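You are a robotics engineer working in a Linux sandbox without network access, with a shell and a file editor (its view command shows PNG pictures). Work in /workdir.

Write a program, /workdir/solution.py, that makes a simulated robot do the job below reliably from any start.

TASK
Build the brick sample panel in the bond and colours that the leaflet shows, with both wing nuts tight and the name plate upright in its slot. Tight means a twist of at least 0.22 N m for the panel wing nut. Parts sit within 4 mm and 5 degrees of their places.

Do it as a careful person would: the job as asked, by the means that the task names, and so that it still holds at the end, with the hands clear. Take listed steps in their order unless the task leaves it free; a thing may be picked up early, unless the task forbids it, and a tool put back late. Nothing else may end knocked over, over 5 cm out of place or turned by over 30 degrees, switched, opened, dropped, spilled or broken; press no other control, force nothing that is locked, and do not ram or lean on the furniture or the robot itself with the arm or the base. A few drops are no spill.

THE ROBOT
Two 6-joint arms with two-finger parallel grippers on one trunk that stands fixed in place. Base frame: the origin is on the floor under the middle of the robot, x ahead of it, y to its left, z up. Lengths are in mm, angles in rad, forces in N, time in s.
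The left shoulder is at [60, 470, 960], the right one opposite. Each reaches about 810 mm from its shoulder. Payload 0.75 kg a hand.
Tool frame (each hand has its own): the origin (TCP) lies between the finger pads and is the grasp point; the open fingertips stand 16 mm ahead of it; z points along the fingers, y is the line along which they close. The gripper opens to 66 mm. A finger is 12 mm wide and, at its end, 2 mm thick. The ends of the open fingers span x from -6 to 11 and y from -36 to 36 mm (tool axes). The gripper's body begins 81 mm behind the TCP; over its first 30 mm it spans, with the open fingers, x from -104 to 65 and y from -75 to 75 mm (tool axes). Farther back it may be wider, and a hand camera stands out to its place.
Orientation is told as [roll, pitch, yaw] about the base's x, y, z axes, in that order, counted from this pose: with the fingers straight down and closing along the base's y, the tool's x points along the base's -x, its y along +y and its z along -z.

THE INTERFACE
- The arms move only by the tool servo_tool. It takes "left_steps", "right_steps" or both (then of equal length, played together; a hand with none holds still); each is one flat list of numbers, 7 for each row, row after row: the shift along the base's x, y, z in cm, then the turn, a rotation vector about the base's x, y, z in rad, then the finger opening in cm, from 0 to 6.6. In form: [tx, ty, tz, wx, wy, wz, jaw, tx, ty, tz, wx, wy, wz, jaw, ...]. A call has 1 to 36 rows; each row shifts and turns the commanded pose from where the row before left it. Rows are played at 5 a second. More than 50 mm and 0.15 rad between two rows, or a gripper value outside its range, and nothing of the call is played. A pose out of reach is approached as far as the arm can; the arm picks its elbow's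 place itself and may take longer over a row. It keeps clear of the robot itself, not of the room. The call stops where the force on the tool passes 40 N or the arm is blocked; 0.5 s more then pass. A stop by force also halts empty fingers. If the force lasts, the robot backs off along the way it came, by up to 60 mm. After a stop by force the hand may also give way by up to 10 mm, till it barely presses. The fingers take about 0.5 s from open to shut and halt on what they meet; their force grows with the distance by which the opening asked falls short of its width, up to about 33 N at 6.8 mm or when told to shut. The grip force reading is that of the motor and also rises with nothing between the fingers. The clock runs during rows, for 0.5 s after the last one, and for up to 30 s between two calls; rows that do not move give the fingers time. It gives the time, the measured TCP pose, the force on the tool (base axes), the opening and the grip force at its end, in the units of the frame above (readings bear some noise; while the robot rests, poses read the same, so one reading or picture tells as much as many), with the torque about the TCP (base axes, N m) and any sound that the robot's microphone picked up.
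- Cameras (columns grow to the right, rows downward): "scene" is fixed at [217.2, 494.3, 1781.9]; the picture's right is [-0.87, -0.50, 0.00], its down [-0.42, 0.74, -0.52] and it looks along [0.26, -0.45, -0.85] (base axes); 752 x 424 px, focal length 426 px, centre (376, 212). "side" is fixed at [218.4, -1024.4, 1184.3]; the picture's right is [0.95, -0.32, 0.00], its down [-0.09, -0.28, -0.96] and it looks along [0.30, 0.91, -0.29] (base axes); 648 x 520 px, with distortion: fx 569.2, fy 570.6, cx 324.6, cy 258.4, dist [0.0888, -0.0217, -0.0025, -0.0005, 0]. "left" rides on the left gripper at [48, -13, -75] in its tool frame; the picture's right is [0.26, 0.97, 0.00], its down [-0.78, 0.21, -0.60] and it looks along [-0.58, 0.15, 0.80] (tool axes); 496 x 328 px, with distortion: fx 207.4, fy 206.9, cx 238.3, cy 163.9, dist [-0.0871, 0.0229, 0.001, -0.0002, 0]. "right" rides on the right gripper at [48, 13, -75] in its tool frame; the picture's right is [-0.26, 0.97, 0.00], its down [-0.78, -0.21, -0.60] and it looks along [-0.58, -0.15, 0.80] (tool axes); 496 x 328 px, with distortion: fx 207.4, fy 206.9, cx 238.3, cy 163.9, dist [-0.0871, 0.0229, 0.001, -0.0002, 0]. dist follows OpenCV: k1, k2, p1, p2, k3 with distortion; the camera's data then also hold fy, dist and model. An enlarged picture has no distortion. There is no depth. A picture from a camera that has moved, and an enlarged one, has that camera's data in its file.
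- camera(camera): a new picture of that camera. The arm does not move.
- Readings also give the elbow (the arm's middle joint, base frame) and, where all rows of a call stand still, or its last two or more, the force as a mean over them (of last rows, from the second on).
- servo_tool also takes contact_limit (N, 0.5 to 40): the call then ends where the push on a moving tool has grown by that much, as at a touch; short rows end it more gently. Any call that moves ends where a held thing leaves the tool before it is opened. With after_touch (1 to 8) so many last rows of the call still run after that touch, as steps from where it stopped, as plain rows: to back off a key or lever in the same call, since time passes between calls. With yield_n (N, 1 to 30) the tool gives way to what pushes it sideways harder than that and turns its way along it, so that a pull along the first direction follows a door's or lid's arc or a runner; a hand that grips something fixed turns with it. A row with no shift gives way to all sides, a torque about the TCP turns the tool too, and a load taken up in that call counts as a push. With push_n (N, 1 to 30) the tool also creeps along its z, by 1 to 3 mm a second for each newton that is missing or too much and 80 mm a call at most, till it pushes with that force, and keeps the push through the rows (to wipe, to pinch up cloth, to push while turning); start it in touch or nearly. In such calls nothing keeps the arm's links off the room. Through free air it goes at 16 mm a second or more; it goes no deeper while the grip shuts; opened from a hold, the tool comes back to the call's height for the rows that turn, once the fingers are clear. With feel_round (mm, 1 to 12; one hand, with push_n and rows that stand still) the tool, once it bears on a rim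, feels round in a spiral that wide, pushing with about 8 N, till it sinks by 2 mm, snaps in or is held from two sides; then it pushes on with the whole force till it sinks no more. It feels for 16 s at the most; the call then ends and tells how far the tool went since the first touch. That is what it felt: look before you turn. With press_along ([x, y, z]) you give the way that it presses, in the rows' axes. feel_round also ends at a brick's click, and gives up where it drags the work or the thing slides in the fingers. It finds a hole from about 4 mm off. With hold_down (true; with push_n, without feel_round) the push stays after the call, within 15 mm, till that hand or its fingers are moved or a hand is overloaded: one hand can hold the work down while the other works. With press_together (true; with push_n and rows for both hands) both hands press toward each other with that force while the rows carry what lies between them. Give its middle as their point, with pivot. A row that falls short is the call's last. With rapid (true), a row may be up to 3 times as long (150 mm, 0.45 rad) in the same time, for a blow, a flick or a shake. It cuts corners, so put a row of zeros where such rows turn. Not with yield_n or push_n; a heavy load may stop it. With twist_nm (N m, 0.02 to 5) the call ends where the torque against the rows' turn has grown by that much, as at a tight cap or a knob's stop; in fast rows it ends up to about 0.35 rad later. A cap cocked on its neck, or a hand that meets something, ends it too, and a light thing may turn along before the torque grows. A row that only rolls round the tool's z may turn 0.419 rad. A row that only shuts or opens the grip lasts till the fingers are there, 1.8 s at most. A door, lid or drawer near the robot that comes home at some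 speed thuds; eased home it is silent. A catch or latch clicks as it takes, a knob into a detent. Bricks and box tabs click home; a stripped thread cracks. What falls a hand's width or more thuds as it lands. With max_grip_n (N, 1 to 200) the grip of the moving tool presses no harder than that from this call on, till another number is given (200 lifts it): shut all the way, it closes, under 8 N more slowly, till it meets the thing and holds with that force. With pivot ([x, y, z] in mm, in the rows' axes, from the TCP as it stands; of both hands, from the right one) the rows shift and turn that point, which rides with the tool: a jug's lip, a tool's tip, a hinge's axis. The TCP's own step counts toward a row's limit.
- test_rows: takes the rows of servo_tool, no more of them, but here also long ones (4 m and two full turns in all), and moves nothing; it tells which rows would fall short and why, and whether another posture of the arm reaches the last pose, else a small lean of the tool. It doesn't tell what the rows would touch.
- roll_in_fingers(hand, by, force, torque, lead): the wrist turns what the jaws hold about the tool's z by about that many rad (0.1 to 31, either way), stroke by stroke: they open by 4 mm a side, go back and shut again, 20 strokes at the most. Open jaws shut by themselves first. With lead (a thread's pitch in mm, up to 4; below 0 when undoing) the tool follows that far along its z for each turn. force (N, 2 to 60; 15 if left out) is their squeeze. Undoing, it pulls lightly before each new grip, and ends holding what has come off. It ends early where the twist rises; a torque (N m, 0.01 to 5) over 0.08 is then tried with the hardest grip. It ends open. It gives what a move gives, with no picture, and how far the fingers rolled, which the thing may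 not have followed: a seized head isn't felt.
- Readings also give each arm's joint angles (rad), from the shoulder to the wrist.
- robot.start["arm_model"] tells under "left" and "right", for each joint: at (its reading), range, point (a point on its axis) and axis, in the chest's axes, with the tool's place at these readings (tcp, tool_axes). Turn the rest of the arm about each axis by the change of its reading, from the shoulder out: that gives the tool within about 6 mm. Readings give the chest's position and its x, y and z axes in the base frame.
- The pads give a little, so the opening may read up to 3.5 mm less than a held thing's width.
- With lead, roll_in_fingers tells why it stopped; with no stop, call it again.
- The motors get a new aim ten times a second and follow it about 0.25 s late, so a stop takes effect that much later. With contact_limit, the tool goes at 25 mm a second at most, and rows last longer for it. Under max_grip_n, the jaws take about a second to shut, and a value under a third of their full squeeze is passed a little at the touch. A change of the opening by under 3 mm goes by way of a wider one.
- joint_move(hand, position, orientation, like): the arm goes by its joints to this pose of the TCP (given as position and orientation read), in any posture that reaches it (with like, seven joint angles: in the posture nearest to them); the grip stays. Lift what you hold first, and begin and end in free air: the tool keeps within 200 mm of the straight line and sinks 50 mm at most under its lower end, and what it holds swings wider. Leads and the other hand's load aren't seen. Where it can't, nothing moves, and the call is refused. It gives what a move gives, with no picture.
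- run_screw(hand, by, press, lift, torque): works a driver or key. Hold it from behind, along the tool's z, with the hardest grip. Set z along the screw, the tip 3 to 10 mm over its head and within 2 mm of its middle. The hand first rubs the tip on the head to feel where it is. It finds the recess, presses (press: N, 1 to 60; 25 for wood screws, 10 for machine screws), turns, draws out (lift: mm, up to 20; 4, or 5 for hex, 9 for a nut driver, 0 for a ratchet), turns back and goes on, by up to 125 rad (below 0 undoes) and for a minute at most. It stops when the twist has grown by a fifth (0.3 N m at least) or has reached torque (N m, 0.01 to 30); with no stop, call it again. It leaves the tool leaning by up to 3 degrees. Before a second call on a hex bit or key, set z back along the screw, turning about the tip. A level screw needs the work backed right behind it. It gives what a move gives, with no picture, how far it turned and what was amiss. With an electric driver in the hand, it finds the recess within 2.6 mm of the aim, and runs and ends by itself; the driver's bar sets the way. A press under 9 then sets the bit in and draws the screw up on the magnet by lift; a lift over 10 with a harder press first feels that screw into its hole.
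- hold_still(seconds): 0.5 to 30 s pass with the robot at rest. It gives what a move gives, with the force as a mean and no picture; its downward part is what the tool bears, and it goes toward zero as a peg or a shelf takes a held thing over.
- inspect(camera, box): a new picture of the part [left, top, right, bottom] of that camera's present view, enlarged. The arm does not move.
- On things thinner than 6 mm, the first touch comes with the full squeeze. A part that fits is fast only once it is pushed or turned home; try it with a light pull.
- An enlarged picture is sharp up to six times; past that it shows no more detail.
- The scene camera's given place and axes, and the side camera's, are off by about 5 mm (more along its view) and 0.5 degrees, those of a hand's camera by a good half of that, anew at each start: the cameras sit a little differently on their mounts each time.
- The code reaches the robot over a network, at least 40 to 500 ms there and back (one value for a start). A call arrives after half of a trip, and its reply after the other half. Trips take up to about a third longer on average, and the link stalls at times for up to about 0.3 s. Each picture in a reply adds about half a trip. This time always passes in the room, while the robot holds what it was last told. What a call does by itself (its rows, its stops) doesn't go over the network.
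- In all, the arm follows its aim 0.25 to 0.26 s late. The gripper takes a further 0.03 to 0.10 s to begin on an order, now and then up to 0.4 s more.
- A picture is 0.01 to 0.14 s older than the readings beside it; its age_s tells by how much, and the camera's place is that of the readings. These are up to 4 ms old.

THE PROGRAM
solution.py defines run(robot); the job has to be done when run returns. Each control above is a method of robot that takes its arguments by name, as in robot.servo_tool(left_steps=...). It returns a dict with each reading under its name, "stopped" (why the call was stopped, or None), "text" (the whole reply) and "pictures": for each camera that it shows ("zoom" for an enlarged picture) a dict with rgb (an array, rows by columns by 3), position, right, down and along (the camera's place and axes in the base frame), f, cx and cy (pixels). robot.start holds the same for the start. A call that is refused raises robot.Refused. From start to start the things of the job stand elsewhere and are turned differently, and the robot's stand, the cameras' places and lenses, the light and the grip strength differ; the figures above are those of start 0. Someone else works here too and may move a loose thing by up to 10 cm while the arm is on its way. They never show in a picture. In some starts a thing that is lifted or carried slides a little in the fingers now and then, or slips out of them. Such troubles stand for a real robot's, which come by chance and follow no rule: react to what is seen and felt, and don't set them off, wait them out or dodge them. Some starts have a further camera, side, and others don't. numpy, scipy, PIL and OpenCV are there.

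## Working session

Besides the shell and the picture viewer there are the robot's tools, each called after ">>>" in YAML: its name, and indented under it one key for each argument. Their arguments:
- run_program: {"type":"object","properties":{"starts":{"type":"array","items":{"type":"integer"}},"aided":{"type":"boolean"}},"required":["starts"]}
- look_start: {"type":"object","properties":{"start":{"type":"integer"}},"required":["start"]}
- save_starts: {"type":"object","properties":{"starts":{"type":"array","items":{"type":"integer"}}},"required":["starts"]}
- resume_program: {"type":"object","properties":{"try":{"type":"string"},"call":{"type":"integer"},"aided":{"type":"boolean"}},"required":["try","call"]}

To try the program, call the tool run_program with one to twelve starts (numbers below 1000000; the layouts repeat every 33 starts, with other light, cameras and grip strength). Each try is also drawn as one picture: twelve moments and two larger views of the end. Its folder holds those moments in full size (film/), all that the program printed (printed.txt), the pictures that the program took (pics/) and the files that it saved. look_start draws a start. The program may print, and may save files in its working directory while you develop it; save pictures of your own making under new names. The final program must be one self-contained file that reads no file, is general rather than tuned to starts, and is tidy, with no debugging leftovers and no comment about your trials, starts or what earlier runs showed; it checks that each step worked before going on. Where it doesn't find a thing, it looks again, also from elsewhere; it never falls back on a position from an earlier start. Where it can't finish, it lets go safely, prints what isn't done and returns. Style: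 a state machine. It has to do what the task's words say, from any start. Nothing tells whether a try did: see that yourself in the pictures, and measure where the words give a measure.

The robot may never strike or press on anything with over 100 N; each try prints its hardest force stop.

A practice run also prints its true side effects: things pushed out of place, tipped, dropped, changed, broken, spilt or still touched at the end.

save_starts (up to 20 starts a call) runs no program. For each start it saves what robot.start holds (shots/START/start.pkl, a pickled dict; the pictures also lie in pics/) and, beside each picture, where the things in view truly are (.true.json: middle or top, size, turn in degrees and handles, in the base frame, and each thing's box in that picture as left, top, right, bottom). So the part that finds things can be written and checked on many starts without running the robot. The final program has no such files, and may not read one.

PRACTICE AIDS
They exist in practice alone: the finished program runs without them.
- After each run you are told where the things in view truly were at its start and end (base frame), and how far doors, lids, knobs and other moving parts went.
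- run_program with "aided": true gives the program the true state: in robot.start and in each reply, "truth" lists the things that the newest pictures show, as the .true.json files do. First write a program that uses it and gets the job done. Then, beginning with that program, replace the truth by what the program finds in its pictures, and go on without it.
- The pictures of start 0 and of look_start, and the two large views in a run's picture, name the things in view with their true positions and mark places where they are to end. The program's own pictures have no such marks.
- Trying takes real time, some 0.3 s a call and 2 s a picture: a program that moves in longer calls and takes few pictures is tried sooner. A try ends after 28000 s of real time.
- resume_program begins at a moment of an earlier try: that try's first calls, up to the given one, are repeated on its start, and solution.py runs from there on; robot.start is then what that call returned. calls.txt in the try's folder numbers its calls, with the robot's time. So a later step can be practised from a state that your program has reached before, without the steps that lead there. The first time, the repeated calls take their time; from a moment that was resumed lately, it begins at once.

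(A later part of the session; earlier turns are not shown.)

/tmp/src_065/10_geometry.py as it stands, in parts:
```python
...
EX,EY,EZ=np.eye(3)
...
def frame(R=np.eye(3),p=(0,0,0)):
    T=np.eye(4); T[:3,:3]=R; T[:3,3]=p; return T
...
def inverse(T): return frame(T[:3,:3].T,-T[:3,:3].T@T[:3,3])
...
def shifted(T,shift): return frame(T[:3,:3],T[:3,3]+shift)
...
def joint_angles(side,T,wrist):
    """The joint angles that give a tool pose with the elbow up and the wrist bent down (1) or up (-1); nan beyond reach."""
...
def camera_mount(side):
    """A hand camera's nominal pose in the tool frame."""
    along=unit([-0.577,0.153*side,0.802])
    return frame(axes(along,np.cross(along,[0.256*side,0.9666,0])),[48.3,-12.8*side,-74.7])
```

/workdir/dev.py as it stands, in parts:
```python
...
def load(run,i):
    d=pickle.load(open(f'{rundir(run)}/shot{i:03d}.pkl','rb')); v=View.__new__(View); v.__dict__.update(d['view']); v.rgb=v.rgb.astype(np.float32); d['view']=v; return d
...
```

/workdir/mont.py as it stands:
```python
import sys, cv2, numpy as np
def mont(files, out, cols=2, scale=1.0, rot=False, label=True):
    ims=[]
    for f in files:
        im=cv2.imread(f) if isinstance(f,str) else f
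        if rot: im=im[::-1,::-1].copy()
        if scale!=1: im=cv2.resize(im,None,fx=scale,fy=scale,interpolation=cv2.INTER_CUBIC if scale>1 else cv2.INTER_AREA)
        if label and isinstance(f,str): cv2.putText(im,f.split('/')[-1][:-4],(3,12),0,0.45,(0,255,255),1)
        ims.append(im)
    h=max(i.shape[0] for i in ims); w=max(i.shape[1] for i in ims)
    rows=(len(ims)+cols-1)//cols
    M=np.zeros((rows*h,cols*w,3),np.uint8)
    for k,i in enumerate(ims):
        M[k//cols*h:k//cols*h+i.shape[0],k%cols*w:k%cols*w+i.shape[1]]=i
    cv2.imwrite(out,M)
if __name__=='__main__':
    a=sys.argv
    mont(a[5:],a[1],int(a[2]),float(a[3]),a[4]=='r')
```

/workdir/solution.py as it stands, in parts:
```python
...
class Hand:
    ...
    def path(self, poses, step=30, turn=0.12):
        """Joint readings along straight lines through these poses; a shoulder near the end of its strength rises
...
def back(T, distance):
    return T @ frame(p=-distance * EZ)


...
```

```bash
cd /workdir && cat src/50_hand.py src/65_handling.py; ls runs/067_start31/pics | tail -30
```

```text
# An arm with its gripper
ARM_DOUBT=DEG*np.r_[1.1,0.7,0.9,2.5,1.6,3.5,0.03,0.08,0.3,0.4,0.4,0.25,0.25,0.25]
POSTURE_DOUBT=DEG*np.array([0.07,0.09,0.11,0.2,0.2,0.25])
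OPEN,SHOULDER_LIFTS=66.,11.9
DROOP=np.array([0,0.0029,0.0011,0.01,0.008,0.008])
SAG=np.array([0,0.006,0.005,0.025,0.012,0.02])
STICKING=np.array([0.0021,0.002,0.0015,0.0025,0.004,0.002])
STICKING_PER_NM=np.array([0,0.0018,0.0013,0.005,0.002,0])
JOINT_MARGIN=np.array([0,0.03,0.09,0.1,0.1,0.1])
LEVERS,TURN_COSTS=np.array([700,700,500,250,280,200]),np.array([600,600,450,270,270,250])
LIMBS=np.vstack([np.linspace([1,0,0],[0,1,0],5)[2:],np.linspace([0,1,0],[0,0,1],9)[1:]])
def room_between(balls,others):
    """The least distance between two sets of balls."""
    squares=(balls[:,:3]**2).sum(1)[:,None]+(others[:,:3]**2).sum(1)-2*balls[:,:3]@others[:,:3].T
    return (np.sqrt(np.abs(squares))-balls[:,3:]-others[:,3]).min()

class Hand:
    """Moves are given as true tool poses; the joints' errors and their friction are allowed for here."""
    def __init__(self,world,name):
        self.world,self.name,self.side=world,name,SIDE[name]
        self.stand=Body(world,'stand',np.eye(4),doubt_of(1,0.08)); self.stand.offset=frame(p=shoulder(self.side))
        self.slot=world.reserve(np.r_[ARM_DOUBT,POSTURE_DOUBT])
        self.camera=Body(world,'camera',camera_mount(self.side),doubt_of(2.7,0.28),self)
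        self.fingers=[Body(world,'finger '+sign,np.eye(4),None,self) for sign in '-+']; self.body=Body(world,'gripper',np.eye(4),None,self)
        self.load,self.jaw,self.aim,self.seen_at=0.,OPEN,self.q,self.q
        self.lag=np.tile([0.,1.,1.,1.],(6,1)); self.lag_cov=np.tile(np.diag([0.002,0.2,0.3,0.2])**2,(6,1,1)); self.known=None
    def reading(self,key): return self.world.readings[self.name+'_'+key]
    @property
    def q(self): return np.delete(np.array(self.reading('joint angles'),float),2)
    @property
    def wrist(self): return 1 if self.reading('joint angles')[5]>0 else -1
    @property
    def gap(self): return self.reading('finger_gap')
    @property
    def held(self): return next((thing for thing in self.world.things if thing.parent is self),None)
    def has_lost(self): return self.held is not None and self.gap<0.4*width_in(self.held,inverse(self.held.local))
    def free(self): return self.held is None and abs(self.gap-self.jaw)<1
    def error_terms(self,q):
        """The joints' errors are offsets, give under load, play and a part that changes with the posture."""
        torque=gravity(self.side,q,self.load)
        return np.hstack([np.eye(6),np.diag(torque-[0,7.5,3.8,0,0,0])[:,1:],np.diag(np.tanh(torque/0.05))[:,3:],np.eye(6)])
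    def pose_at(self,q):
        return self.stand.pose@shifted(chain(self.side,q+self.error_terms(q)@self.world.mean[self.slot])[0],-shoulder(self.side))
    @property
    def pose(self):
        key=(self.world.readings['time'],self.load,self.world.mean[self.stand.slot.start:self.slot.stop].tobytes())
        if self.known is None or self.known[0]!=key: self.known=key,self.pose_at(self.q)
        return self.known[1]
    def jacobian(self):
        terms=self.error_terms(self.q); _,directions,points=chain(self.side,self.q+terms@self.world.mean[self.slot])
        J=self.stand.jacobian(); J[:,self.slot]=np.hstack([np.cross(points,directions),directions]).T@terms
        return J
    def drift(self):
        """Lets the part of the errors that changes with the posture fade after a move."""
        moved=np.abs(self.q-self.seen_at).max(); keep=np.exp(-moved/0.3); self.seen_at=self.q
        self.world.forget(slice(self.slot.stop-6,self.slot.stop),keep,np.sqrt(POSTURE_DOUBT**2*(1-keep**2)+(0.04*DEG)**2*(moved>0)))
    def parts(self):
        for finger,k in zip(self.fingers,(-1,1)): finger.offset=frame(p=k*self.gap/2*EY)
        points=chain(self.side,self.q)[2]
        limbs=[Body(self.world,'limb',frame(axes(b-a,np.cross(b-a,EZ)+1e-6*EY),a)) for a,b in (points[1:3],points[2:4])]
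        return self.fingers+[self.body]+limbs
    def joints_for(self,T):
        """The joint readings at which the tool is truly at T, or None if it cannot get there."""
        nominal=shifted(inverse(self.stand.pose)@T,shoulder(self.side)); exact=joint_angles(self.side,nominal,self.wrist)
        if np.isnan(exact).any(): return None
        q=exact-self.error_terms(exact)@self.world.mean[self.slot]; q=exact-self.error_terms(q)@self.world.mean[self.slot]
        return q if self.allows(q) else None
    def allows(self,q,margin=0): return (q>JOINT_LOW[self.wrist]+margin).all() and (q<JOINT_HIGH[self.wrist]-margin).all()
    def filling(self,gap=None,bare=False):
        """A function from the joint readings to balls (x, y, z, radius) that fill the arm and, unless bare, what it holds."""
        held=None if bare else self.held; gap=self.gap if held is not None else self.jaw if gap is None else gap
        own=[self.body.shape.balls]+[finger.shape.balls+[0,k*gap/2,0,0] for finger,k in zip(self.fingers,(-1,1))]
        if held is not None: own.append(np.column_stack([apply(held.local,held.shape.balls[:,:3]),held.shape.balls[:,3]]))
        own=np.vstack(own); radii=np.r_[own[:,3],np.full(len(LIMBS),35)]; errors=self.error_terms(self.q)@self.world.mean[self.slot]
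        def balls(q):
            T,_,points=chain(self.side,q+errors)
            return np.column_stack([np.vstack([apply(T,own[:,:3]),LIMBS@points[1:4]]),radii]).astype(np.float32)
        return balls
    def clearance(self,gap=None,ignore=(),alone=False,berth=0.):
        """A function from the joint readings to the room around the arm; alone leaves out the other arm and what is held."""
        planes,balls=self.world.obstacles([self.held,*ignore],berth),self.filling(gap,alone); other=self.other.filling()(self.other.q)
        normals,offsets=planes[:,:,:3].transpose(1,0,2).reshape(-1,3),planes[:,:,3].T.reshape(-1,1)
        def room(q):
            own=balls(q); outside=(normals@own[:,:3].T+offsets).reshape(MOST_PLANES,-1,len(own)).max(0)
            return min((outside-own[:,3]).min(),np.inf if alone else room_between(own,other))
        return room
    def room_at(self,poses,gap,ignore=(),margin=1.,berth=0.):
        """The least room around the bare arm at these tool poses; -inf if one is not well within reach."""
        qs=[]
        for T in poses:
            q=self.joints_for(T)
            if q is None or not self.allows(q,margin*JOINT_MARGIN) or qs and np.abs(q-qs[-1]).max()>2: return -np.inf
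            qs.append(q)
        return min(map(self.clearance(gap,ignore,True,berth),qs))
    @property
    def other(self): return self.world.hands['right' if self.side>0 else 'left']
    def lag_terms(self,q):
        """What makes a joint trail its aim: an offset, the arm's weight, the load and the friction."""
        own,loaded=gravity(self.side,q,0),gravity(self.side,q,self.load)
        return np.column_stack([np.ones(6),-DROOP*own,-SAG*(loaded-own),STICKING+STICKING_PER_NM*np.abs(loaded)])
    def friction(self,q):
        """How far each joint's aim must lead it: a part that holds the weight and a part for the direction."""
        terms=self.lag_terms(q)*self.lag; return terms[:,:3].sum(1),terms[:,3]
    def without_shoulder(self,q,wanted,levers):
        """Joint readings, with the shoulder as in q, that bring the held thing near a pose; its turns count with these levers."""
        weights=np.r_[1,1,1,levers]
        for _ in range(3):
            T,directions,points=chain(self.side,q); T=T@self.held.local
            J=(np.hstack([np.cross(directions,T[:3,3]-points),directions])*weights).T*[1,0,1,1,1,1]
            q=q+np.linalg.lstsq(J,difference(T,wanted)*weights,rcond=None)[0]
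        return np.clip(q,JOINT_LOW[self.wrist],JOINT_HIGH[self.wrist])
    def overloaded(self,q,margin=0.): return self.held is not None and gravity(self.side,q,self.load)[1]>SHOULDER_LIFTS-margin
    def liftable(self,qs):
        """Far out with a heavy load the shoulder holds but does not lift; the other joints make up for a little of that."""
        last=self.q
        for q in qs:
            if 0<last[1]-q[1]<0.08 and self.overloaded(last):
                q=self.without_shoulder(np.r_[q[0],last[1],q[2:]],chain(self.side,q)[0]@self.held.local,(120,120,120))
            last=q
            yield q
    def aims(self,qs):
        """The aims that take the joints through these readings against their friction, and the joints' last directions."""
        aims,last,direction=[],self.q,None
        for q in qs:
            hold,stick=self.friction(q)
            if direction is None: direction=np.clip((self.aim-last-hold)/stick,-0.5,0.5)
            moving=np.abs(q-last)>0.0012; direction=np.where(moving,np.sign(q-last),direction)
            if not aims: aims.append(last+hold+0.8*direction*stick)
            last=np.where(moving,q,last); aims.append(last+hold+direction*stick)
        return aims,direction
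    def rows(self,aims,jaws):
        rows,A=[],chain(self.side,self.aim)[0]
        for aim,jaw in zip(aims,jaws):
            B=chain(self.side,aim)[0]; d=difference(A,B); count=int(max(1,np.ceil(norm(d[:3])/49.5),np.ceil(norm(d[3:])/0.149))); A=B
            rows+=[[float(v) for v in np.r_[d[:3]/10/count,d[3:]/count,np.clip(jaw,0,OPEN)/10]]]*count
        return rows
    def send(self,aims,jaws,**options):
        """Plays aims; returns why the robot stopped or fell short, or None."""
        rows=self.rows(aims,jaws); self.aim,self.jaw=aims[-1],jaws[-1]
        for first in range(0,len(rows),36):
            reply=self.world.call('servo_tool',**{self.name+'_steps':sum(rows[first:first+36],[])},**options)
            why=reply['stopped'] or next((key for key in reply if 'out of reach' in key),None)
            if why:
                self.take_over(); self.other.take_over(); break
        for hand in (self,self.other):
            if hand.has_lost(): raise Trouble(f'the {hand.held.kind} has left the fingers')
        return why
    def play(self,qs,jaw=None,touch=False,landing=False,**options):
        """Takes the joints through these readings; unless the tool is to touch something, the result teaches the friction."""
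        start=self.q; aims,direction=self.aims(qs if landing else list(self.liftable(qs))); jaws=np.broadcast_to(self.jaw if jaw is None else jaw,len(qs))
        why=self.send(aims,np.r_[self.jaw if np.ndim(jaw) else jaws[0],jaws],**options)
        dbg.played(self,start,qs,direction,touch,why)
        if why and 'force' in why and not touch: raise Trouble(f'the {self.name} hand has met something')
        if not why and not touch: self.learn_friction(start,direction)
        return why
    def learn_friction(self,start,direction):
        terms=self.lag_terms(self.q); terms[:,3]*=direction; miss=self.aim-self.q-(terms*self.lag).sum(1)
        self.lag_cov+=np.diag([0.0004+0.001*min(1,np.abs(self.q-start).max()),0.005,0.01,0.01])**2
        for j in np.nonzero(np.abs(direction)==1)[0]:
            if abs(self.q[j]-start[j])>0.001 or miss[j]*direction[j]>0:
                P=self.lag_cov[j]; gain=P@terms[j]/(terms[j]@P@terms[j]+0.002**2)
                self.lag[j]+=gain*np.clip(miss[j],-0.012,0.012); self.lag_cov[j]=P-np.outer(gain,terms[j]@P)
    def path(self,poses,step=30,turn=0.12):
        """Joint readings along straight lines through these poses; a shoulder near the end of its strength rises slowly."""
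        qs,A=[self.q],self.pose
        for B in poses:
            for T in between(A,B,step,turn):
                q=self.joints_for(T)
                if q is None or np.abs(q-qs[-1]).max()>1.5: raise Trouble(f'the {self.name} hand cannot reach a pose')
                rows=max(np.abs(q-qs[-1]).max()/0.2,(qs[-1][1]-q[1])/0.025*self.overloaded(qs[-1],0.9))
                qs+=list(np.linspace(qs[-1],q,int(rows)+2)[1:])
            A=B
        return qs[1:]
    def move(self,*poses,step=30,turn=0.12,**options): return self.play(self.path(poses,step,turn),**options)
    def trace(self,poses,jaws):
        """Goes through these poses and openings in touch with something; for a pose out of reach the tool stays where it is."""
        qs=[self.q]
        for q in map(self.joints_for,poses): qs.append(qs[-1] if q is None else q)
        return self.play(qs[1:],jaws,touch=True)
    def sweep(self,corners,step):
        """Rows along straight lines in joint space, with a soft start and end."""
        marks=[0.]
        for a,b in zip(corners,corners[1:]):
            shift,turn=2*norm(difference(chain(self.side,0.75*a+0.25*b)[0],chain(self.side,0.25*a+0.75*b)[0]).reshape(2,3))
            marks.append(marks[-1]+max(np.abs(b-a).max()/0.17,shift/step,turn/0.135,1e-3))
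        t=np.cumsum(np.r_[0.5,np.ones(int(marks[-1])),0.5]); t*=marks[-1]/t[-1]
        return list(np.column_stack([np.interp(t,marks,angles) for angles in np.array(corners).T]))
    def waypoints(self,start,goal):
        """Postures beside both ends, and then along the direct way with the tool raised, drawn back or moved toward its home."""
        for q,x,y,z,size in itertools.product((start,goal),(-1,0),(-1,0,1),(0,1),(45,120)):
            if x or y or z: yield self.joints_for(shifted(self.pose_at(q),size*np.array([x,y,z])))
        random=np.random.default_rng(1)
        while True:
            T=self.pose_at(start+(goal-start)*np.clip(random.uniform(-0.4,1.4),0,1)); size=25+330*random.random()**2
            shift=random.uniform([-0.9,-0.6,-0.2],[0.3,0.6,1])*size+random.choice([0,0,random.random()])*(home(self)-T)[:3,3]
            yield self.joints_for(shifted(T,shift) if random.random()<0.85 else back(T,size))
    def route(self,goal,gap=None,ignore=()):
        """The corners of a short clear way to these joint readings, or None. Near its ends it may be as tight as they are."""
        room=self.clearance(gap,ignore); ends=[(chain(self.side,q)[0][:3,3],room(q)) for q in (self.q,goal)]
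        def spare(q):
            here=chain(self.side,q)[0][:3,3]
            return room(q)-min(22,*(tight-2+0.15*math.dist(here,tip) for tip,tight in ends))
        def clear(a,b):
            length,unseen=np.abs(b-a)@LEVERS,[(0.,1.)]
            for low,high in unseen:
                if (high-low)*length>10:
                    middle=(low+high)/2; left=spare(a+(b-a)*middle); sure=(left+2)/length
                    if left<0: return False
                    unseen+=[(low,middle-sure),(middle+sure,high)]
            return True
        if clear(self.q,goal): return [self.q,goal]
        nodes,checked,waypoints=[self.q,goal],{(0,1):False},self.waypoints(self.q,goal)
        for count in (60,200):
            nodes+=[q for q in itertools.islice(waypoints,count) if q is not None and spare(q)>0]
            costs=cdist(nodes*TURN_COSTS[None],nodes*TURN_COSTS[None])+60
            for leg in (leg for leg in checked if not checked[leg]): costs[leg]=costs[leg[::-1]]=0
            for _ in range(5*count):
                before,way=dijkstra(costs,indices=1,return_predecessors=True)[1],[0]
                if before[0]<0: break
< truncated lines 220-303 >
...,pose,grips):
    """Those of the grips in which a thing can be picked up from a pose, with their costs; the best first."""
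    rooms=[room_to_pick(hand,thing,pose,grip) for grip in grips]
    return sorted([(0.5*rank-min(room,2),grip) for rank,(room,grip) in enumerate(zip(rooms,grips)) if room>-4],key=lambda rated:rated[0])
def skew_grip(hand,thing):
    """For a thing that is too far or too hemmed in for a square grip: the least skew one that hooks its far top edge, or None."""
    high,mass=thing.shape.high,MASS[family(thing.kind)]; aside=min(high[1]-6,15/mass)
    def grip_of(v,camera_side):
        tilt,tip,twist,along=v; R=rz(twist)@ry(-tip)@top_grip(0,0,tilt,camera_side)[:3,:3]
        grip=tool_with(R,FINGERTIP-(8+max(0,high[2]/8-10*tip))*EZ,high*[1,0,1]+along*EY)
        return grip@frame(p=np.mean(pad_cover(thing,grip))*EY)
    def cost(v,camera_side):
        grip=grip_of(v,camera_side); T=thing.pose@grip; beyond=norm(back(T,WRIST_TO_TCP)[:3,3]-shoulder(hand.side))-592
        room=hand.room_at([T,back(T,35)],jaw_for(thing,grip),[thing],0.3,BERTH) if beyond<8 else -np.inf
        return 0.1*np.arccos(abs(grip[0,1]))/DEG+0.05*mass*abs(v[3])+0.1*abs(v[0])+0.2*max(0,beyond)-np.clip(room,-30,4)
    limits=[(-1.1,1.1),(0,0.95),np.array([-1,1])*min(0.5,26/high[1]),(-aside,aside)]
    found=[(differential_evolution(cost,limits,(side,),maxiter=22,popsize=9,seed=1,polish=False),side) for side in (1,-1)]
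    best,side=min(found,key=lambda result:result[0].fun); dbg.say('skew',best.x*[57,57,57,1],side,best.fun)
    return grip_of(best.x,side) if best.fun<8 else None
def pick(hand,thing,grip,way_out=()):
    """Picks a thing up; way_out holds shifts that first free it from where it sits."""
    world=hand.world
    def target(distance=0): return back(thing.pose@grip,distance)
    make_room(hand,[target(),target(80)]); dbg.say('pick',thing.kind,hand.name,thing.pose[:3,3],'z',grip[:3,2],'skew',skew_of(grip)/DEG)
    hand.travel(target(60),jaw_for(thing,grip)); confirm(hand,thing); dbg.true(thing,'seen')
    hand.move(target(30),step=25); world.look(hand.name); hand.settle(target(30),tolerance=1.2)
    hand.move(target(),step=15); hand.settle(target(),tolerance=1.5,tries=1); dbg.say('miss',difference(target(),hand.pose)[:3])
    was,parent=thing.pose,thing.parent; poses=shut_on(hand,thing,grip)
    if way_out and hand.move(*(shifted(hand.pose,shift) for shift in way_out),step=4,touch=True):
        let_go(hand,was,doubt_of(0.5,(0.3,4,0.4)),parent)
        raise Trouble(f'the {thing.kind} sticks')
    for _ in range(3):
        why=hand.move(lifted(hand) if skew_of(grip)<25*DEG else back(hand.pose,60),step=20,touch=len(poses)>1)
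        if not why: break
    else: raise Trouble(why)
    if len(poses)>1:
        views={hand.name:world.picture(hand.name),'scene':world.picture('scene',middle_of(thing),2*thing.shape.high[1]+80)}
        world.locate(thing,[hand.pose@pose for pose in poses],doubt_of((2,2,4),4),views); dbg.true(thing,'skew held'); dbg.say('skew',skew_of(inverse(thing.local))/DEG,thing.match)
def lifted(hand):
    """The tool's pose straight above, or a little nearer where the arm would be stretched too far."""
    toward=unit((shoulder(hand.side)-hand.pose[:3,3])*[1,1,0])
    poses=[shifted(hand.pose,LIFT*EZ+nearer*toward) for nearer in range(0,30,3)]
    return next((T for T in poses if (q:=hand.joints_for(T)) is not None and hand.allows(q,JOINT_MARGIN/2)),poses[-1])
def confirm(hand,thing):
    """Makes sure, from the hand that hovers over it and if need be from the scene camera, that a thing still is where it was.
    A thing that a survey has found again at the same place is believed."""
    world,was=hand.world,middle_of(thing); view=world.picture(hand.name); reach=dict(full=100,half=60,plate=30,nut=12,rail=0)[family(thing.kind)]
    world.locate(thing,likenesses(thing.kind,thing.pose,reach),lying(1.5,0.7,thing.pose),{hand.name:view})
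    if resize(world,hand.name,view,thing) or norm(middle_of(thing)-was)>25: raise Trouble(f'the {thing.kind} is not as it was seen')
    hue=hue_of(view,hand.camera.pose,world.scene(),world.things.index(thing)); dbg.say('confirm',thing.match,hue)
    if thing.match>(0.15 if hue in (None,hue_due(thing.kind)) else 0.3): return
    world.look('scene',middle_of(thing),2*thing.shape.high[1]+80); dbg.say('second look',thing.match)
    if (thing.match or 0)<0.33 and not any(norm(was-spot)<12 for spot in world.missed):
        world.things.remove(thing); world.missed.append(was)
        raise Trouble(f'the {thing.kind} is not where it was')
def room_for(planes,thing,pose):
    """The room between a thing in this pose and the solids with these planes."""
    balls=thing.shape.balls; outside=(planes[:,:,:3]@apply(pose,balls[:,:3]).T+planes[:,:,3:]).max(1)
    return (outside-balls[:,3]).min()
def settled(thing,pose):
    """Where a thing comes to rest that is let go on the table in this pose; SETTLES gives its tilts before and after."""
    tilts=SETTLES[family(thing.kind)]; tilt=max(tilts,key=lambda tilt:ry(tilt)[2]@pose[2,:3])
    return on_table(thing.kind,rz(yaw_of(pose) if tilts[tilt] else wrap(yaw_of(pose),np.pi))@ry(tilts[tilt]),apply(pose,thing.shape.middle))
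def free_spots(hand,thing,grip):
    """Poses in which a thing in this grip can be let go on the table, clear of all others: first upright and between the arms."""
    world=hand.world; planes=world.obstacles([thing,world.table]); edge=apply(world.table.pose,world.table.shape.low)[0]
    balls,jaw=hand.body.shape.balls,jaw_for(thing,grip)
    for tilt,turn,yaw in itertools.product(SETTLES[family(thing.kind)],(0,0.5,-0.5,1,-1,1.5,-1.5),(0,np.pi)):
        rest=on_table(thing.kind,rz(yaw+turn)@ry(tilt))
        if (apply(rest@grip,balls[:,:3])[:,2]-balls[:,3]).min()<TABLE_Z-2: continue
        places=itertools.product(edge+np.arange(20+apply(rest,thing.shape.corners)[:,0].max(),270,10),range(-400,401,40))
        for x,y in sorted(places,key=lambda at:np.hypot(at[0]-400,at[1])):
            spot=shifted(rest,(x,y,0)); T=spot@grip
            if room_for(planes,thing,spot)>14 and hand.room_at([T,back(T,50),shifted(T,40*EZ)],jaw,[thing],berth=BERTH)>-2: yield spot
def spot_for(hand,thing,grip,suits=lambda pose:True):
    """One of the first free spots, from which the thing comes to rest in a pose that suits; None if there is none."""
    return next((spot for spot in itertools.islice(free_spots(hand,thing,grip),50) if suits(settled(thing,spot))),None)
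def put_down(hand,spot=None):
    """Puts the held thing down on this spot, or on any free one."""
    world,thing=hand.world,hand.held
    if spot is None: spot=spot_for(hand,thing,inverse(thing.local))
    if spot is None: raise Trouble(f'there is no place to put the {thing.kind} down')
    def at(height): return shifted(spot,height*EZ)@inverse(thing.local)
    make_room(hand,[at(0),at(80)]); hand.travel(at(25),step=25); thing.loosen(pad_doubt(inverse(thing.local),2,2))
    world.look(hand.name); world.look('scene',spot[:3,3],1.2*thing.shape.high[1]*2+100); dbg.true(thing,'to put')
    hand.settle(at(12),tolerance=1.5,tries=2); hand.move(at(2),at(-2.5),step=6,touch=True)
    jaw,rest=jaw_for(thing,inverse(thing.local)),settled(thing,thing.pose); let_go(hand,rest,lying(2,1,rest))
    hand.grip(jaw); hand.move(back(hand.pose,50),step=20,touch=True); world.look(hand.name); dbg.true(thing,'put')
def fetch(hand,things,grips,any_grips):
    """Gets one of the things into a hand in one of the grips. If none lies right for that, one is first set down where it does."""
    def suits(pose): return rated_grips(hand,thing,pose,grips)
    for tries_left in (3,2,1,0):
        ways=[(*rated,thing) for thing in things for rated in rated_grips(hand,thing,thing.pose,grips)]
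        if ways:
            _,grip,thing=min(ways,key=lambda way:way[0])
            pick(hand,thing,grip)
            return thing
        if tries_left:
            giver,thing,grip=way_to_bring(hand,things,grips,any_grips); pick(giver,thing,grip)
            put_down(giver,spot_for(giver,thing,inverse(thing.local),suits))
            if giver is not hand: giver.travel(home(giver))
    raise Trouble(f'no {things[0].kind} comes within reach of the {hand.name} hand')
def way_to_bring(taker,things,grips,any_grips):
    """A hand, one of the things and a grip with which it can be brought to a free spot, best to one from which the taker gets it."""
    pairs=sorted(itertools.product((taker,taker.other),things),key=lambda pair:norm(pair[1].pose[:3,3]-shoulder(pair[0].side))); ways=[]
    for hand,thing in pairs:
        for _,grip in rated_grips(hand,thing,thing.pose,any_grips(hand))[:12]:
            if spot_for(hand,thing,grip,functools.partial(rated_grips,taker,thing,grips=grips)) is not None: return hand,thing,grip
            ways.append((hand,thing,grip))
    for way in ways:
        if spot_for(*way) is not None: return way
    for hand,thing in pairs[:2]:
        grip=skew_grip(hand,thing) if stands(thing.pose) else None
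        if grip is not None: return hand,thing,grip
    raise Trouble(f'no {things[0].kind} can be reached')
def way_to_draw(giver,thing,grips):
    """The shifts, sideways if need be and toward the robot, after which the giver can pick a thing up in one of the grips."""
    planes=giver.world.obstacles([thing,giver.world.table]); least=min(5,room_for(planes,thing,thing.pose)-1)
    R,asides=(thing.pose[:3,:3],[0]) if thing.kind=='rail' else (np.eye(3),[0,40,-40,80,-80,130,-130])
    for aside in asides:
        if any(room_for(planes,thing,shifted(thing.pose,y*EY))<least for y in np.linspace(0,aside,5)): continue
        for distance in range(30,171,15):
            if room_for(planes,thing,shifted(thing.pose,R@[-distance,aside,0]))<least: break
            if rated_grips(giver,thing,settled(thing,shifted(thing.pose,R@[20-distance,aside,0])),grips): return [aside*EY]*bool(aside)+[R@[-distance,aside,0]]
    return []
def draw_near(giver,thing,grips):
    """Draws a rail or a thing that lies flat over the table, by a fingertip on its middle, unless the giver can pick it up as it lies."""
    world,rail=giver.world,thing.kind=='rail'; top,press=(LIP+WEB,3) if rail else (2*thing.shape.high[0],9)
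    shifts=[] if rated_grips(giver,thing,thing.pose,grips) else way_to_draw(giver,thing,grips)
    if not shifts: return
    def at(shift,x,z): return tool_with(pointing(0.7*azimuth_to(hand,middle_of(thing)),lean),[TIP_X1,0,TIP_Z],np.r_[middle_of(thing)[:2],TABLE_Z+top]+shift+[x,0,z])
    for hand,lean in itertools.product((giver,giver.other),np.arange(25,51,5)*DEG):
        if hand.room_at([at(0,3,40),at(0,3,3),*(at(shift,-9,3) for shift in shifts),at(shifts[-1],0,40)],0,[thing],berth=BERTH)>3: break
    else: return
    make_room(hand,[at(0,3,40),at(shifts[-1],0,40)]); hand.travel(at(0,3,40),0); confirm(hand,thing); hand.settle(at(0,3,12),tolerance=1.5,tries=2); dbg.say('pick','DRAW',hand.name,np.array(shifts),lean/DEG)
    hand.move(at(0,3,-press),*(at(shift,-9,-press) for shift in shifts),at(shifts[-1],-6,0),step=12,touch=True); dbg.state(hand,'drawn'); hand.move(at(shifts[-1],0,40),step=15)
    corners=[thing.pose]+[settled(thing,shifted(thing.pose,shift-9*EX*(not rail))) for shift in shifts]
    poses=corners[-1:]+[pose for start,end in zip(corners,corners[1:]) for pose in between(end,start,5,1)]; thing.put(poses[0],lying(2,1,poses[0]))
    views={hand.name:world.picture(hand.name),'scene':world.picture('scene',middle_of(thing),max(200,2*thing.shape.high[1]))}
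    world.locate(thing,poses,lying(3,2 if rail else 6,poses[0]),views); dbg.true(thing,'drawn')
def meeting(giver,thing,given,grips):
    """A pose between the arms in which the giver can show a thing, and one of the grips in which the other hand can take it there."""
    taker=giver.other
    for x,z,lean in itertools.product((450,410,370),(850,900,950),(-15*DEG,0)):
        spot=frame(ry(lean),(x,0,z)); T=spot@given
        if giver.room_at([T,back(T,60)],jaw_for(thing,given),[thing])<10: continue
        shown=giver.filling(jaw_for(thing,given),True)(giver.joints_for(T))
        for grip in grips:
            T,jaw=spot@grip,jaw_for(thing,grip)+12
            if taker.room_at([T,back(T,110)],jaw,[thing])>10 and room_between(taker.filling(jaw)(taker.joints_for(T)),shown)>4: return spot,grip
    return None
def pass_on(giver,grips):
    """Gets what the giver holds into the other hand, in one of the grips."""
    way=meeting(giver,giver.held,inverse(giver.held.local),grips)
    if way is None: raise Trouble(f'the {giver.held.kind} cannot be passed on')
    dbg.say('meeting',way[0][:3,3],way[0][0,2],way[1][:3,2]); hand_over(giver,*way)
def pick_flat(hand,thing,grips):
    """Picks up a thing that lies flat, so that it can be turned up and passed on in one of the grips."""
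    own=[grip for grip in flat_grips(thing) if meeting(hand,thing,grip,grips)]
    nearer=hand if middle_of(thing)[1]*hand.side>-40 else hand.other
    draw_near(nearer,thing,flat_grips(thing)); fetch(hand,[thing],own,lambda hand:flat_grips(thing))
def find_turned(hand,views):
    """Finds a held thing again that may have turned on the pads."""
    turns=sorted(np.arange(-48,49,6)*DEG,key=abs); pads=apply(hand.pose,FINGERTIP-6*EZ)
    poses=[turned(hand.held.pose,rotation(turn*hand.pose[:3,1]),pads) for turn in turns]
    hand.world.locate(hand.held,poses,pad_doubt(inverse(hand.held.local),3,3),views)
def hand_over(giver,spot,grip):
    """The giver shows what it holds at the pose spot, and the other hand takes it in this grip."""
    world,taker,thing=giver.world,giver.other,giver.held; given=inverse(thing.local)
    def target(distance=0): return back(thing.pose@grip,distance)
    jaw=jaw_for(thing,grip)+12; taker.travel(back(spot@grip,110),jaw); giver.travel(spot@given); taker.move(target(70)); thing.loosen(pad_doubt(given,2,1.5))
    world.look(giver.name); world.look(taker.name); world.look('scene',middle_of(thing),2*thing.shape.high[1]+60); dbg.true(thing,'shown')
    taker.move(target(35)); view=world.look(taker.name)
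    if (thing.match or 0)<0.3: find_turned(giver,{taker.name:view,giver.name:world.picture(giver.name)})
    taker.settle(target(35),tolerance=1.2)
    taker.move(target(),step=15); taker.settle(target(),tolerance=1.5,tries=2); dbg.say('miss',difference(target(),taker.pose)[:3]); world.look(giver.name)
    shut_on(taker,thing,grip); giver.load=0.; thing.loosen(doubt_of(0.5,1.2))
    giver.grip(min(OPEN,jaw_for(thing,given)+5)); giver.move(back(giver.pose,60),step=20); world.look(giver.name); world.look(taker.name); dbg.true(thing,'taken')
555_zoom.json
555_zoom.png
556_right.json
556_right.png
560_left.json
560_left.png
562_zoom.json
562_zoom.png
563_right.json
563_right.png
568_zoom.json
568_zoom.png
569_right.json
569_right.png
570_zoom.json
570_zoom.png
572_left.json
572_left.png
574_left.json
574_left.png
584_left.json
584_left.png
585_right.json
585_right.png
586_zoom.json
586_zoom.png
589_right.json
589_right.png
592_left.json
592_left.png
```

```bash
cd /workdir && sed -n 215,300p src/50_hand.py; sed -n 1,50p src/65_handling.py
```

```text
            costs=cdist(nodes*TURN_COSTS[None],nodes*TURN_COSTS[None])+60
            for leg in (leg for leg in checked if not checked[leg]): costs[leg]=costs[leg[::-1]]=0
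            for _ in range(5*count):
                before,way=dijkstra(costs,indices=1,return_predecessors=True)[1],[0]
                if before[0]<0: break
                while way[-1]!=1: way.append(before[way[-1]])
                for leg in zip(way,way[1:]):
                    if leg not in checked: checked[leg]=clear(nodes[leg[0]],nodes[leg[1]])
                    if not checked[leg]:
                        costs[leg]=costs[leg[::-1]]=0; break
                else: return [nodes[number] for number in way]
        return None
    def travel(self,T,jaw=None,step=45,ignore=()):
        """Goes to a pose by a clear way; if there is none, the other hand, unless it holds something, goes home first."""
        goal=self.joints_for(T)
        if goal is None: raise Trouble(f'the {self.name} hand cannot reach a pose')
        corners=self.route(goal,jaw,ignore)
        if corners is None and self.other.held is None and not at_home(self.other):
            self.other.follow(self.other.route(self.other.joints_for(home(self.other))),None,step); corners=self.route(goal,jaw,ignore)
        self.follow(corners,jaw,step)
    def follow(self,corners,jaw,step):
        if corners is None: raise Trouble(f'the {self.name} hand finds no clear way')
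        why=self.play(self.sweep(corners,step),jaw)
        if why: raise Trouble(why)
        if self.load>0.1: self.come_to_rest()
        elif norm(self.pose[:3,3]-self.pose_at(corners[-1])[:3,3])>9: dbg.say('RESYNC',self.name); self.take_over(); self.play(corners[-1:])
    def come_to_rest(self):
        for _ in range(5):
            before=self.pose[:3,3]; self.world.call('hold_still',seconds=0.5)
            if norm(self.pose[:3,3]-before)<1: return
    def settle(self,target,points=((0,0,0),),tolerance=1.,tries=4):
        """Corrects the tool till these points of its frame lie within tolerance of where the target pose has them."""
        for _ in range(tries):
            if (np.abs(apply(self.pose,points)-apply(target,points))<=tolerance).all(): return True
            self.move(target)
        return (np.abs(apply(self.pose,points)-apply(target,points))<=tolerance).all()
    def grip(self,jaw,rows=1,**options): return self.send([self.aim]*rows,[jaw]*rows,**options)
    def take_over(self):
        """Makes the robot's commanded pose known, by a joint move to the aims that hold the tool where it is."""
        self.aim=self.q+self.friction(self.q)[0]; T=chain(self.side,self.aim)[0]; angles=Rotation.from_matrix(T[:3,:3]@DOWN).as_euler('xyz')
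        try: self.world.call('joint_move',hand=self.name,position=T[:3,3].tolist(),orientation=angles.tolist(),like=np.insert(self.aim,2,0).tolist())
        except self.world.robot.Refused: self.aim=self.q
# Picking things up, putting them down and passing them on. A grip is the tool's pose in the thing's frame.
LIFT,BERTH=70.,11.
MASS={'full':0.42,'half':0.21,'rail':0.25,'plate':0.03,'nut':0.03}
FLAT={0:0,90*DEG:90*DEG}
SETTLES={'full':FLAT,'half':FLAT,'plate':FLAT,'rail':{0:0,70*DEG:0},'nut':{0:0,-18*DEG:0,NUT_FALLEN:NUT_FALLEN}}
def top_grip(height,depth,tilt,camera_side,along=0.):
    """A grip that closes across a thing from above, tilted along it."""
    return tool_with(rx(tilt)@rz(-camera_side*np.pi/2)@DOWN,FINGERTIP,np.array([0,along,height-depth]))
def flat_grips(thing):
    """Grips across the height of a slip or plate that lies flat, beside its middle to leave room for the other hand."""
    below=inverse(on_table(thing.kind,ry(np.pi/2)))@place(0,0,TABLE_Z); thick=2*thing.shape.high[0]; along=25 if thing.kind=='plate' else 16
    return [below@top_grip(thick,min(thick+1-5.4*np.sin(tilt),15),-side*tilt,camera_side,side*along)
        for tilt in np.array([20,10,30,0,40])*DEG for side in (1,-1) for camera_side in (1,-1)]
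def closing_axis(grip): return int(np.argmax(np.abs(grip[:3,1])*[2,1,1]))
def width_in(thing,grip): return (thing.shape.high-thing.shape.low)[closing_axis(grip)]
def skew_of(grip): return np.arccos(min(1,abs(grip[closing_axis(grip),1])))
def pad_cover(thing,grip):
    """The least and the greatest y, in the tool's frame, of what lies of a thing between the pads."""
    grid=np.meshgrid(*(np.linspace(a,b,int((b-a)/1.5)+2) for a,b in zip(thing.shape.low,thing.shape.high)),sparse=True)
    x,y,z=(sum(row[axis]*grid[axis] for axis in range(3))+row[3] for row in inverse(grip)[:3])
    covered=y[(z<TIP_Z+2)&(np.abs(x-FINGERTIP[0])<7.4+0.17*(TIP_Z-z))]
    return (covered.min(),covered.max()) if len(covered) else (0.,0.)
def jaw_for(thing,grip):
    if skew_of(grip)<4*DEG: return min(OPEN,width_in(thing,grip)+14)
    return min(OPEN,2*np.abs(pad_cover(thing,grip)).max()+8)
def pad_doubt(grip,shift,turn):
    """The doubt of a held thing that may have slid along the pads and turned on them by so much."""
    across=np.arange(3)==closing_axis(grip)
    return doubt_of(np.where(across,0.3,shift),np.where(across,turn,0.7))
def shut_on(hand,thing,grip):
    """Shuts the fingers on a thing, which rides with the hand from now on; the pads square it up as far as friction lets them."""
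    hand.grip(0); dbg.state(hand,'shut')
    width,skew=width_in(thing,grip),skew_of(grip)
    if not 0.85*width-2<hand.gap<(width+20*np.sin(skew))/np.cos(skew)+2.5: raise Trouble(f'the {thing.kind} is not between the fingers')
    local=inverse(hand.pose)@thing.pose; normal=local[:3,closing_axis(grip)]*np.sign(local[1,closing_axis(grip)])
    turn=unit(np.cross(normal,EY))*np.arccos(min(1,normal[1])); poses=[]
    far_edge=apply(local,thing.shape.high*[1,0,1]+apply(grip,FINGERTIP)*EY)
    for part in np.linspace(1,0,1 if skew<4*DEG or width<5 else 2+int(skew/(8*DEG))):
        held=turned(local,rotation(part*turn),far_edge)
        poses.append(shifted(held,-np.mean(pad_cover(thing,inverse(held)))*EY))
    thing.put(hand.pose@poses[0],pad_doubt(grip,1.2+10*skew,1.2),hand); hand.load=MASS[family(thing.kind)]
    return poses
def let_go(hand,pose,doubt,parent=None):
    hand.held.put(pose,doubt,parent); hand.load=0.
def room_to_pick(hand,thing,pose,grip,lift=LIFT):
    T=pose@grip; return hand.room_at([T,back(T,30),back(T,60),shifted(T,lift*EZ)],jaw_for(thing,grip),[thing],berth=BERTH)
def rated_grips(hand,thing,pose,grips):
    """Those of the grips in which a thing can be picked up from a pose, with their costs; the best first."""
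    rooms=[room_to_pick(hand,thing,pose,grip) for grip in grips]
    return sorted([(0.5*rank-min(room,2),grip) for rank,(room,grip) in enumerate(zip(rooms,grips)) if room>-4],key=lambda rated:rated[0])
```

```bash
cd /workdir && cat multi.py | head -30; for i in 572_left 574_left 584_left 585_right 589_right 592_left; do python3 -c "
import json;d=json.load(open('runs/067_start31/pics/$i.json'));print('$i',{k:d[k] for k in ('position','along','right') if k in d})"; done; ls runs/067_start31/film; python3 multi.py 3 1 - 067_start31:570,572,574,584,585,586,589,592
```

```text
"""multi.py cols scale flags run:idx,idx ..."""
import sys
from dev import *
from mont import mont
a=sys.argv; ims=[]
for spec in a[4:]:
    run,idx=spec.split(':')
    for i in eval('['+idx+']'):
        c=load(run,i); v=c['view']; im=draw(v,c['eye'],[(shape_of(k),T) for k,T in c['scene']],float(a[2])*min(496/v.size[0],328/v.size[1]),'e' in a[3])
        if c['cam'] in SIDE and c['eye'][2,1]>0.3: im=im[::-1,::-1].copy()
        cv2.putText(im,f"{run[-3:]} {i} {c['cam']}",(3,14),0,0.5,(0,255,255),1); ims.append(im)
mont(ims,'v/a.png',int(a[1]))
572_left {'position': [529.3, 29.7, 902.3], 'along': [-0.1016, 0.2474, -0.9636], 'right': [-0.9773, -0.2056, 0.0503]}
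574_left {'position': [528.7, 18.8, 874.0], 'along': [-0.1098, 0.2493, -0.9622], 'right': [-0.9767, -0.2067, 0.0579]}
584_left {'position': [495.1, 10.5, 1080.3], 'along': [-0.1139, 0.2246, -0.9678], 'right': [-0.9705, -0.2337, 0.0599]}
585_right {'position': [346.8, -119.6, 958.9], 'along': [0.5808, 0.8001, 0.15], 'right': [-0.1063, 0.2572, -0.9605]}
589_right {'position': [377.8, -108.2, 957.3], 'along': [0.5744, 0.8028, 0.1601], 'right': [-0.0936, 0.2587, -0.9614]}
592_left {'position': [494.7, 10.7, 1082.4], 'along': [-0.1111, 0.2223, -0.9686], 'right': [-0.9707, -0.2333, 0.0577]}
00_0s.png
01_67s.png
02_129s.png
03_152s.png
04_192s.png
05_238s.png
06_318s.png
07_414s.png
08_515s.png
09_605s.png
10_746s.png
11_889s.pngTraceback (most recent call last):
  File "/workdir/multi.py", line 9, in <module>
    c=load(run,i); v=c['view']; im=draw(v,c['eye'],[(shape_of(k),T) for k,T in c['scene']],float(a[2])*min(496/v.size[0],328/v.size[1]),'e' in a[3])
  File "/workdir/dev.py", line 69, in load
    d=pickle.load(open(f'{rundir(run)}/shot{i:03d}.pkl','rb')); v=View.__new__(View); v.__dict__.update(d['view']); v.rgb=v.rgb.astype(np.float32); d['view']=v; return d
                  ~~~~^^^^^^^^^^^^^^^^^^^^^^^^^^^^^^^^^^^^^^^
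FileNotFoundError: [Errno 2] No such file or directory: '/workdir/runs/067_start31/shot570.pkl'
```

```bash
cd /workdir && cat src/10_geometry.py | sed -n 20,90p; cat > /tmp/t31.py <<'EOF'
import json,sys; sys.path.insert(0,'/workdir')
from solution import *
for name in ('574_left','584_left','592_left'):
    d=json.load(open(f'runs/067_start31/pics/{name}.json'))
    E=frame(np.column_stack([d['right'],d['down'],d['along']]),d['position'])
    T=E@inverse(camera_mount(1)); print(name,T[:3,3].round(),T[:3,2].round(2))
    for b in (0,20,40,60):
        print(b,joint_angles(1,back(T,b),1).round(2),joint_angles(1,shifted(T,b*EZ),1).round(2))
EOF
python3 /tmp/t31.py
```

```text
def unit(v): return np.asarray(v,float)/(norm(v)[...,None]+1e-12)
def wrap(angle,period=2*np.pi): return (angle+period/2)%period-period/2
def frame(R=np.eye(3),p=(0,0,0)):
    T=np.eye(4); T[:3,:3]=R; T[:3,3]=p; return T
def place(x,y,z,yaw=0.): return frame(rz(yaw),(x,y,z))
def inverse(T): return frame(T[:3,:3].T,-T[:3,:3].T@T[:3,3])
def apply(T,points): return np.asarray(points,float)@T[:3,:3].T+T[:3,3]
def shifted(T,shift): return frame(T[:3,:3],T[:3,3]+shift)
def turned(T,R,centre): return frame(R@T[:3,:3],R@(T[:3,3]-centre)+centre)
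def yaw_of(T): return np.arctan2(-T[0,1],T[1,1])
def axes(z,y):
    """The rotation with this z axis and with its y axis nearest to y."""
    z=unit(z); y=unit(y-z*np.dot(y,z)); return np.column_stack([np.cross(y,z),y,z])
def difference(A,B):
    """The shift and the turn that lead from pose A to pose B, in base axes."""
    return np.r_[B[:3,3]-A[:3,3],rotation_vector(B[:3,:3]@A[:3,:3].T)]
def between(A,B,step,turn):
    """Even steps from pose A to pose B."""
    d=difference(A,B); count=int(max(1,np.ceil(norm(d[:3])/step),np.ceil(norm(d[3:])/turn)))
    return [frame(rotation(d[3:]*t)@A[:3,:3],A[:3,3]+d[:3]*t) for t in np.arange(1,count+1)/count]
def adjoint(T):
    """Maps a small shift and turn in T's own axes to a twist about the base's origin."""
    R=T[:3,:3]; return np.block([[R,np.cross(T[:3,3],R.T).T],[np.zeros((3,3)),R]])
def shoulder(side): return np.array([60.,470.*side,960.])
def chain(side,q):
    """The tool's pose, the joints' axes and a point on each axis."""
    waist=rz(-side*q[0]); upper=waist@ry(q[1]); fore=upper@ry(q[2]-np.pi/2); rolled=fore@rx(-side*q[3]); bent=rolled@ry(q[4])
    root=shoulder(side); elbow=root+60*upper[:,0]+300*upper[:,2]; wrist=elbow+FOREARM*fore[:,0]
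    tool=frame(bent@rx(-side*q[5])@FLANGE,wrist+WRIST_TO_TCP*bent[:,0])
    return tool,np.array([-side*EZ,waist[:,1],waist[:,1],-side*fore[:,0],rolled[:,1],-side*bent[:,0]]),np.array([root,root,elbow,wrist,wrist,wrist])
def joint_angles(side,T,wrist):
    """The joint angles that give a tool pose with the elbow up and the wrist bent down (1) or up (-1); nan beyond reach."""
    w=T[:3,3]-WRIST_TO_TCP*T[:3,2]-shoulder(side); d=norm(w)
    if not 50<d<UPPER_ARM+FOREARM: return np.full(6,np.nan)
    azimuth,elevation=np.arctan2(w[1],w[0]),np.arctan2(w[2],np.hypot(w[0],w[1]))
    lift=np.pi/2-elevation-np.arccos((UPPER_ARM**2+d*d-FOREARM**2)/(2*UPPER_ARM*d))-UPPER_ARM_SKEW
    bend=np.pi-np.arccos((UPPER_ARM**2+FOREARM**2-d*d)/(2*UPPER_ARM*FOREARM))+UPPER_ARM_SKEW
    M=(rz(azimuth)@ry(lift+bend-np.pi/2)).T@T[:3,:3]@FLANGE.T
    return np.array([-side*azimuth,lift,bend,-side*np.arctan2(wrist*M[1,0],-wrist*M[2,0]),wrist*np.arccos(np.clip(M[0,0],-1,1)),-side*np.arctan2(wrist*M[0,1],wrist*M[0,2])])
def gravity(side,q,load):
    """The torque in N m that the arm's weight and a load in kg put on each joint."""
    T,directions,points=chain(side,q); torque=np.zeros(6)
    for mass,at,count in ((0.8,(points[0]+2*points[2])/3,2),(0.75,(points[2]+points[3])/2,3),(0.85,apply(T,[8,0,-105]),6),(load,T[:3,3],6)):
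        arm=at-points[:count]
        torque[:count]+=9.81e-3*mass*(arm[:,0]*directions[:count,1]-arm[:,1]*directions[:count,0])
    return torque
def camera_mount(side):
    """A hand camera's nominal pose in the tool frame."""
    along=unit([-0.577,0.153*side,0.802])
    return frame(axes(along,np.cross(along,[0.256*side,0.9666,0])),[48.3,-12.8*side,-74.7])
574_left [520.  37. 786.] [ 0.02 -0.36 -0.93]
0 [0.67 1.06 0.78 0.32 1.07 2.08] [0.67 1.06 0.78 0.32 1.07 2.08]
20 [0.66 1.01 0.82 0.32 1.08 2.07] [0.67 1.03 0.77 0.31 1.1  2.09]
40 [0.65 0.96 0.86 0.32 1.09 2.07] [0.67 1.01 0.75 0.3  1.14 2.11]
60 [0.64 0.91 0.89 0.32 1.11 2.06] [0.67 0.99 0.72 0.3  1.19 2.12]
584_left [486.  26. 992.] [ 0.04 -0.38 -0.92]
0 [0.72 0.83 0.54 0.27 1.48 2.29] [0.72 0.83 0.54 0.27 1.48 2.29]
20 [0.71 0.82 0.5  0.27 1.53 2.3 ] [0.72 0.91 0.32 0.27 1.62 2.33]
40 [0.7  0.82 0.44 0.27 1.59 2.31] [nan nan nan nan nan nan]
60 [0.69 0.84 0.33 0.28 1.68 2.32] [nan nan nan nan nan nan]
592_left [486.  26. 994.] [ 0.04 -0.39 -0.92]
0 [0.72 0.83 0.54 0.27 1.48 2.29] [0.72 0.83 0.54 0.27 1.48 2.29]
20 [0.71 0.82 0.5  0.27 1.53 2.3 ] [0.72 0.91 0.32 0.27 1.62 2.33]
40 [0.7  0.81 0.44 0.27 1.59 2.31] [nan nan nan nan nan nan]
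60 [0.69 0.84 0.33 0.28 1.68 2.32] [nan nan nan nan nan nan]
```

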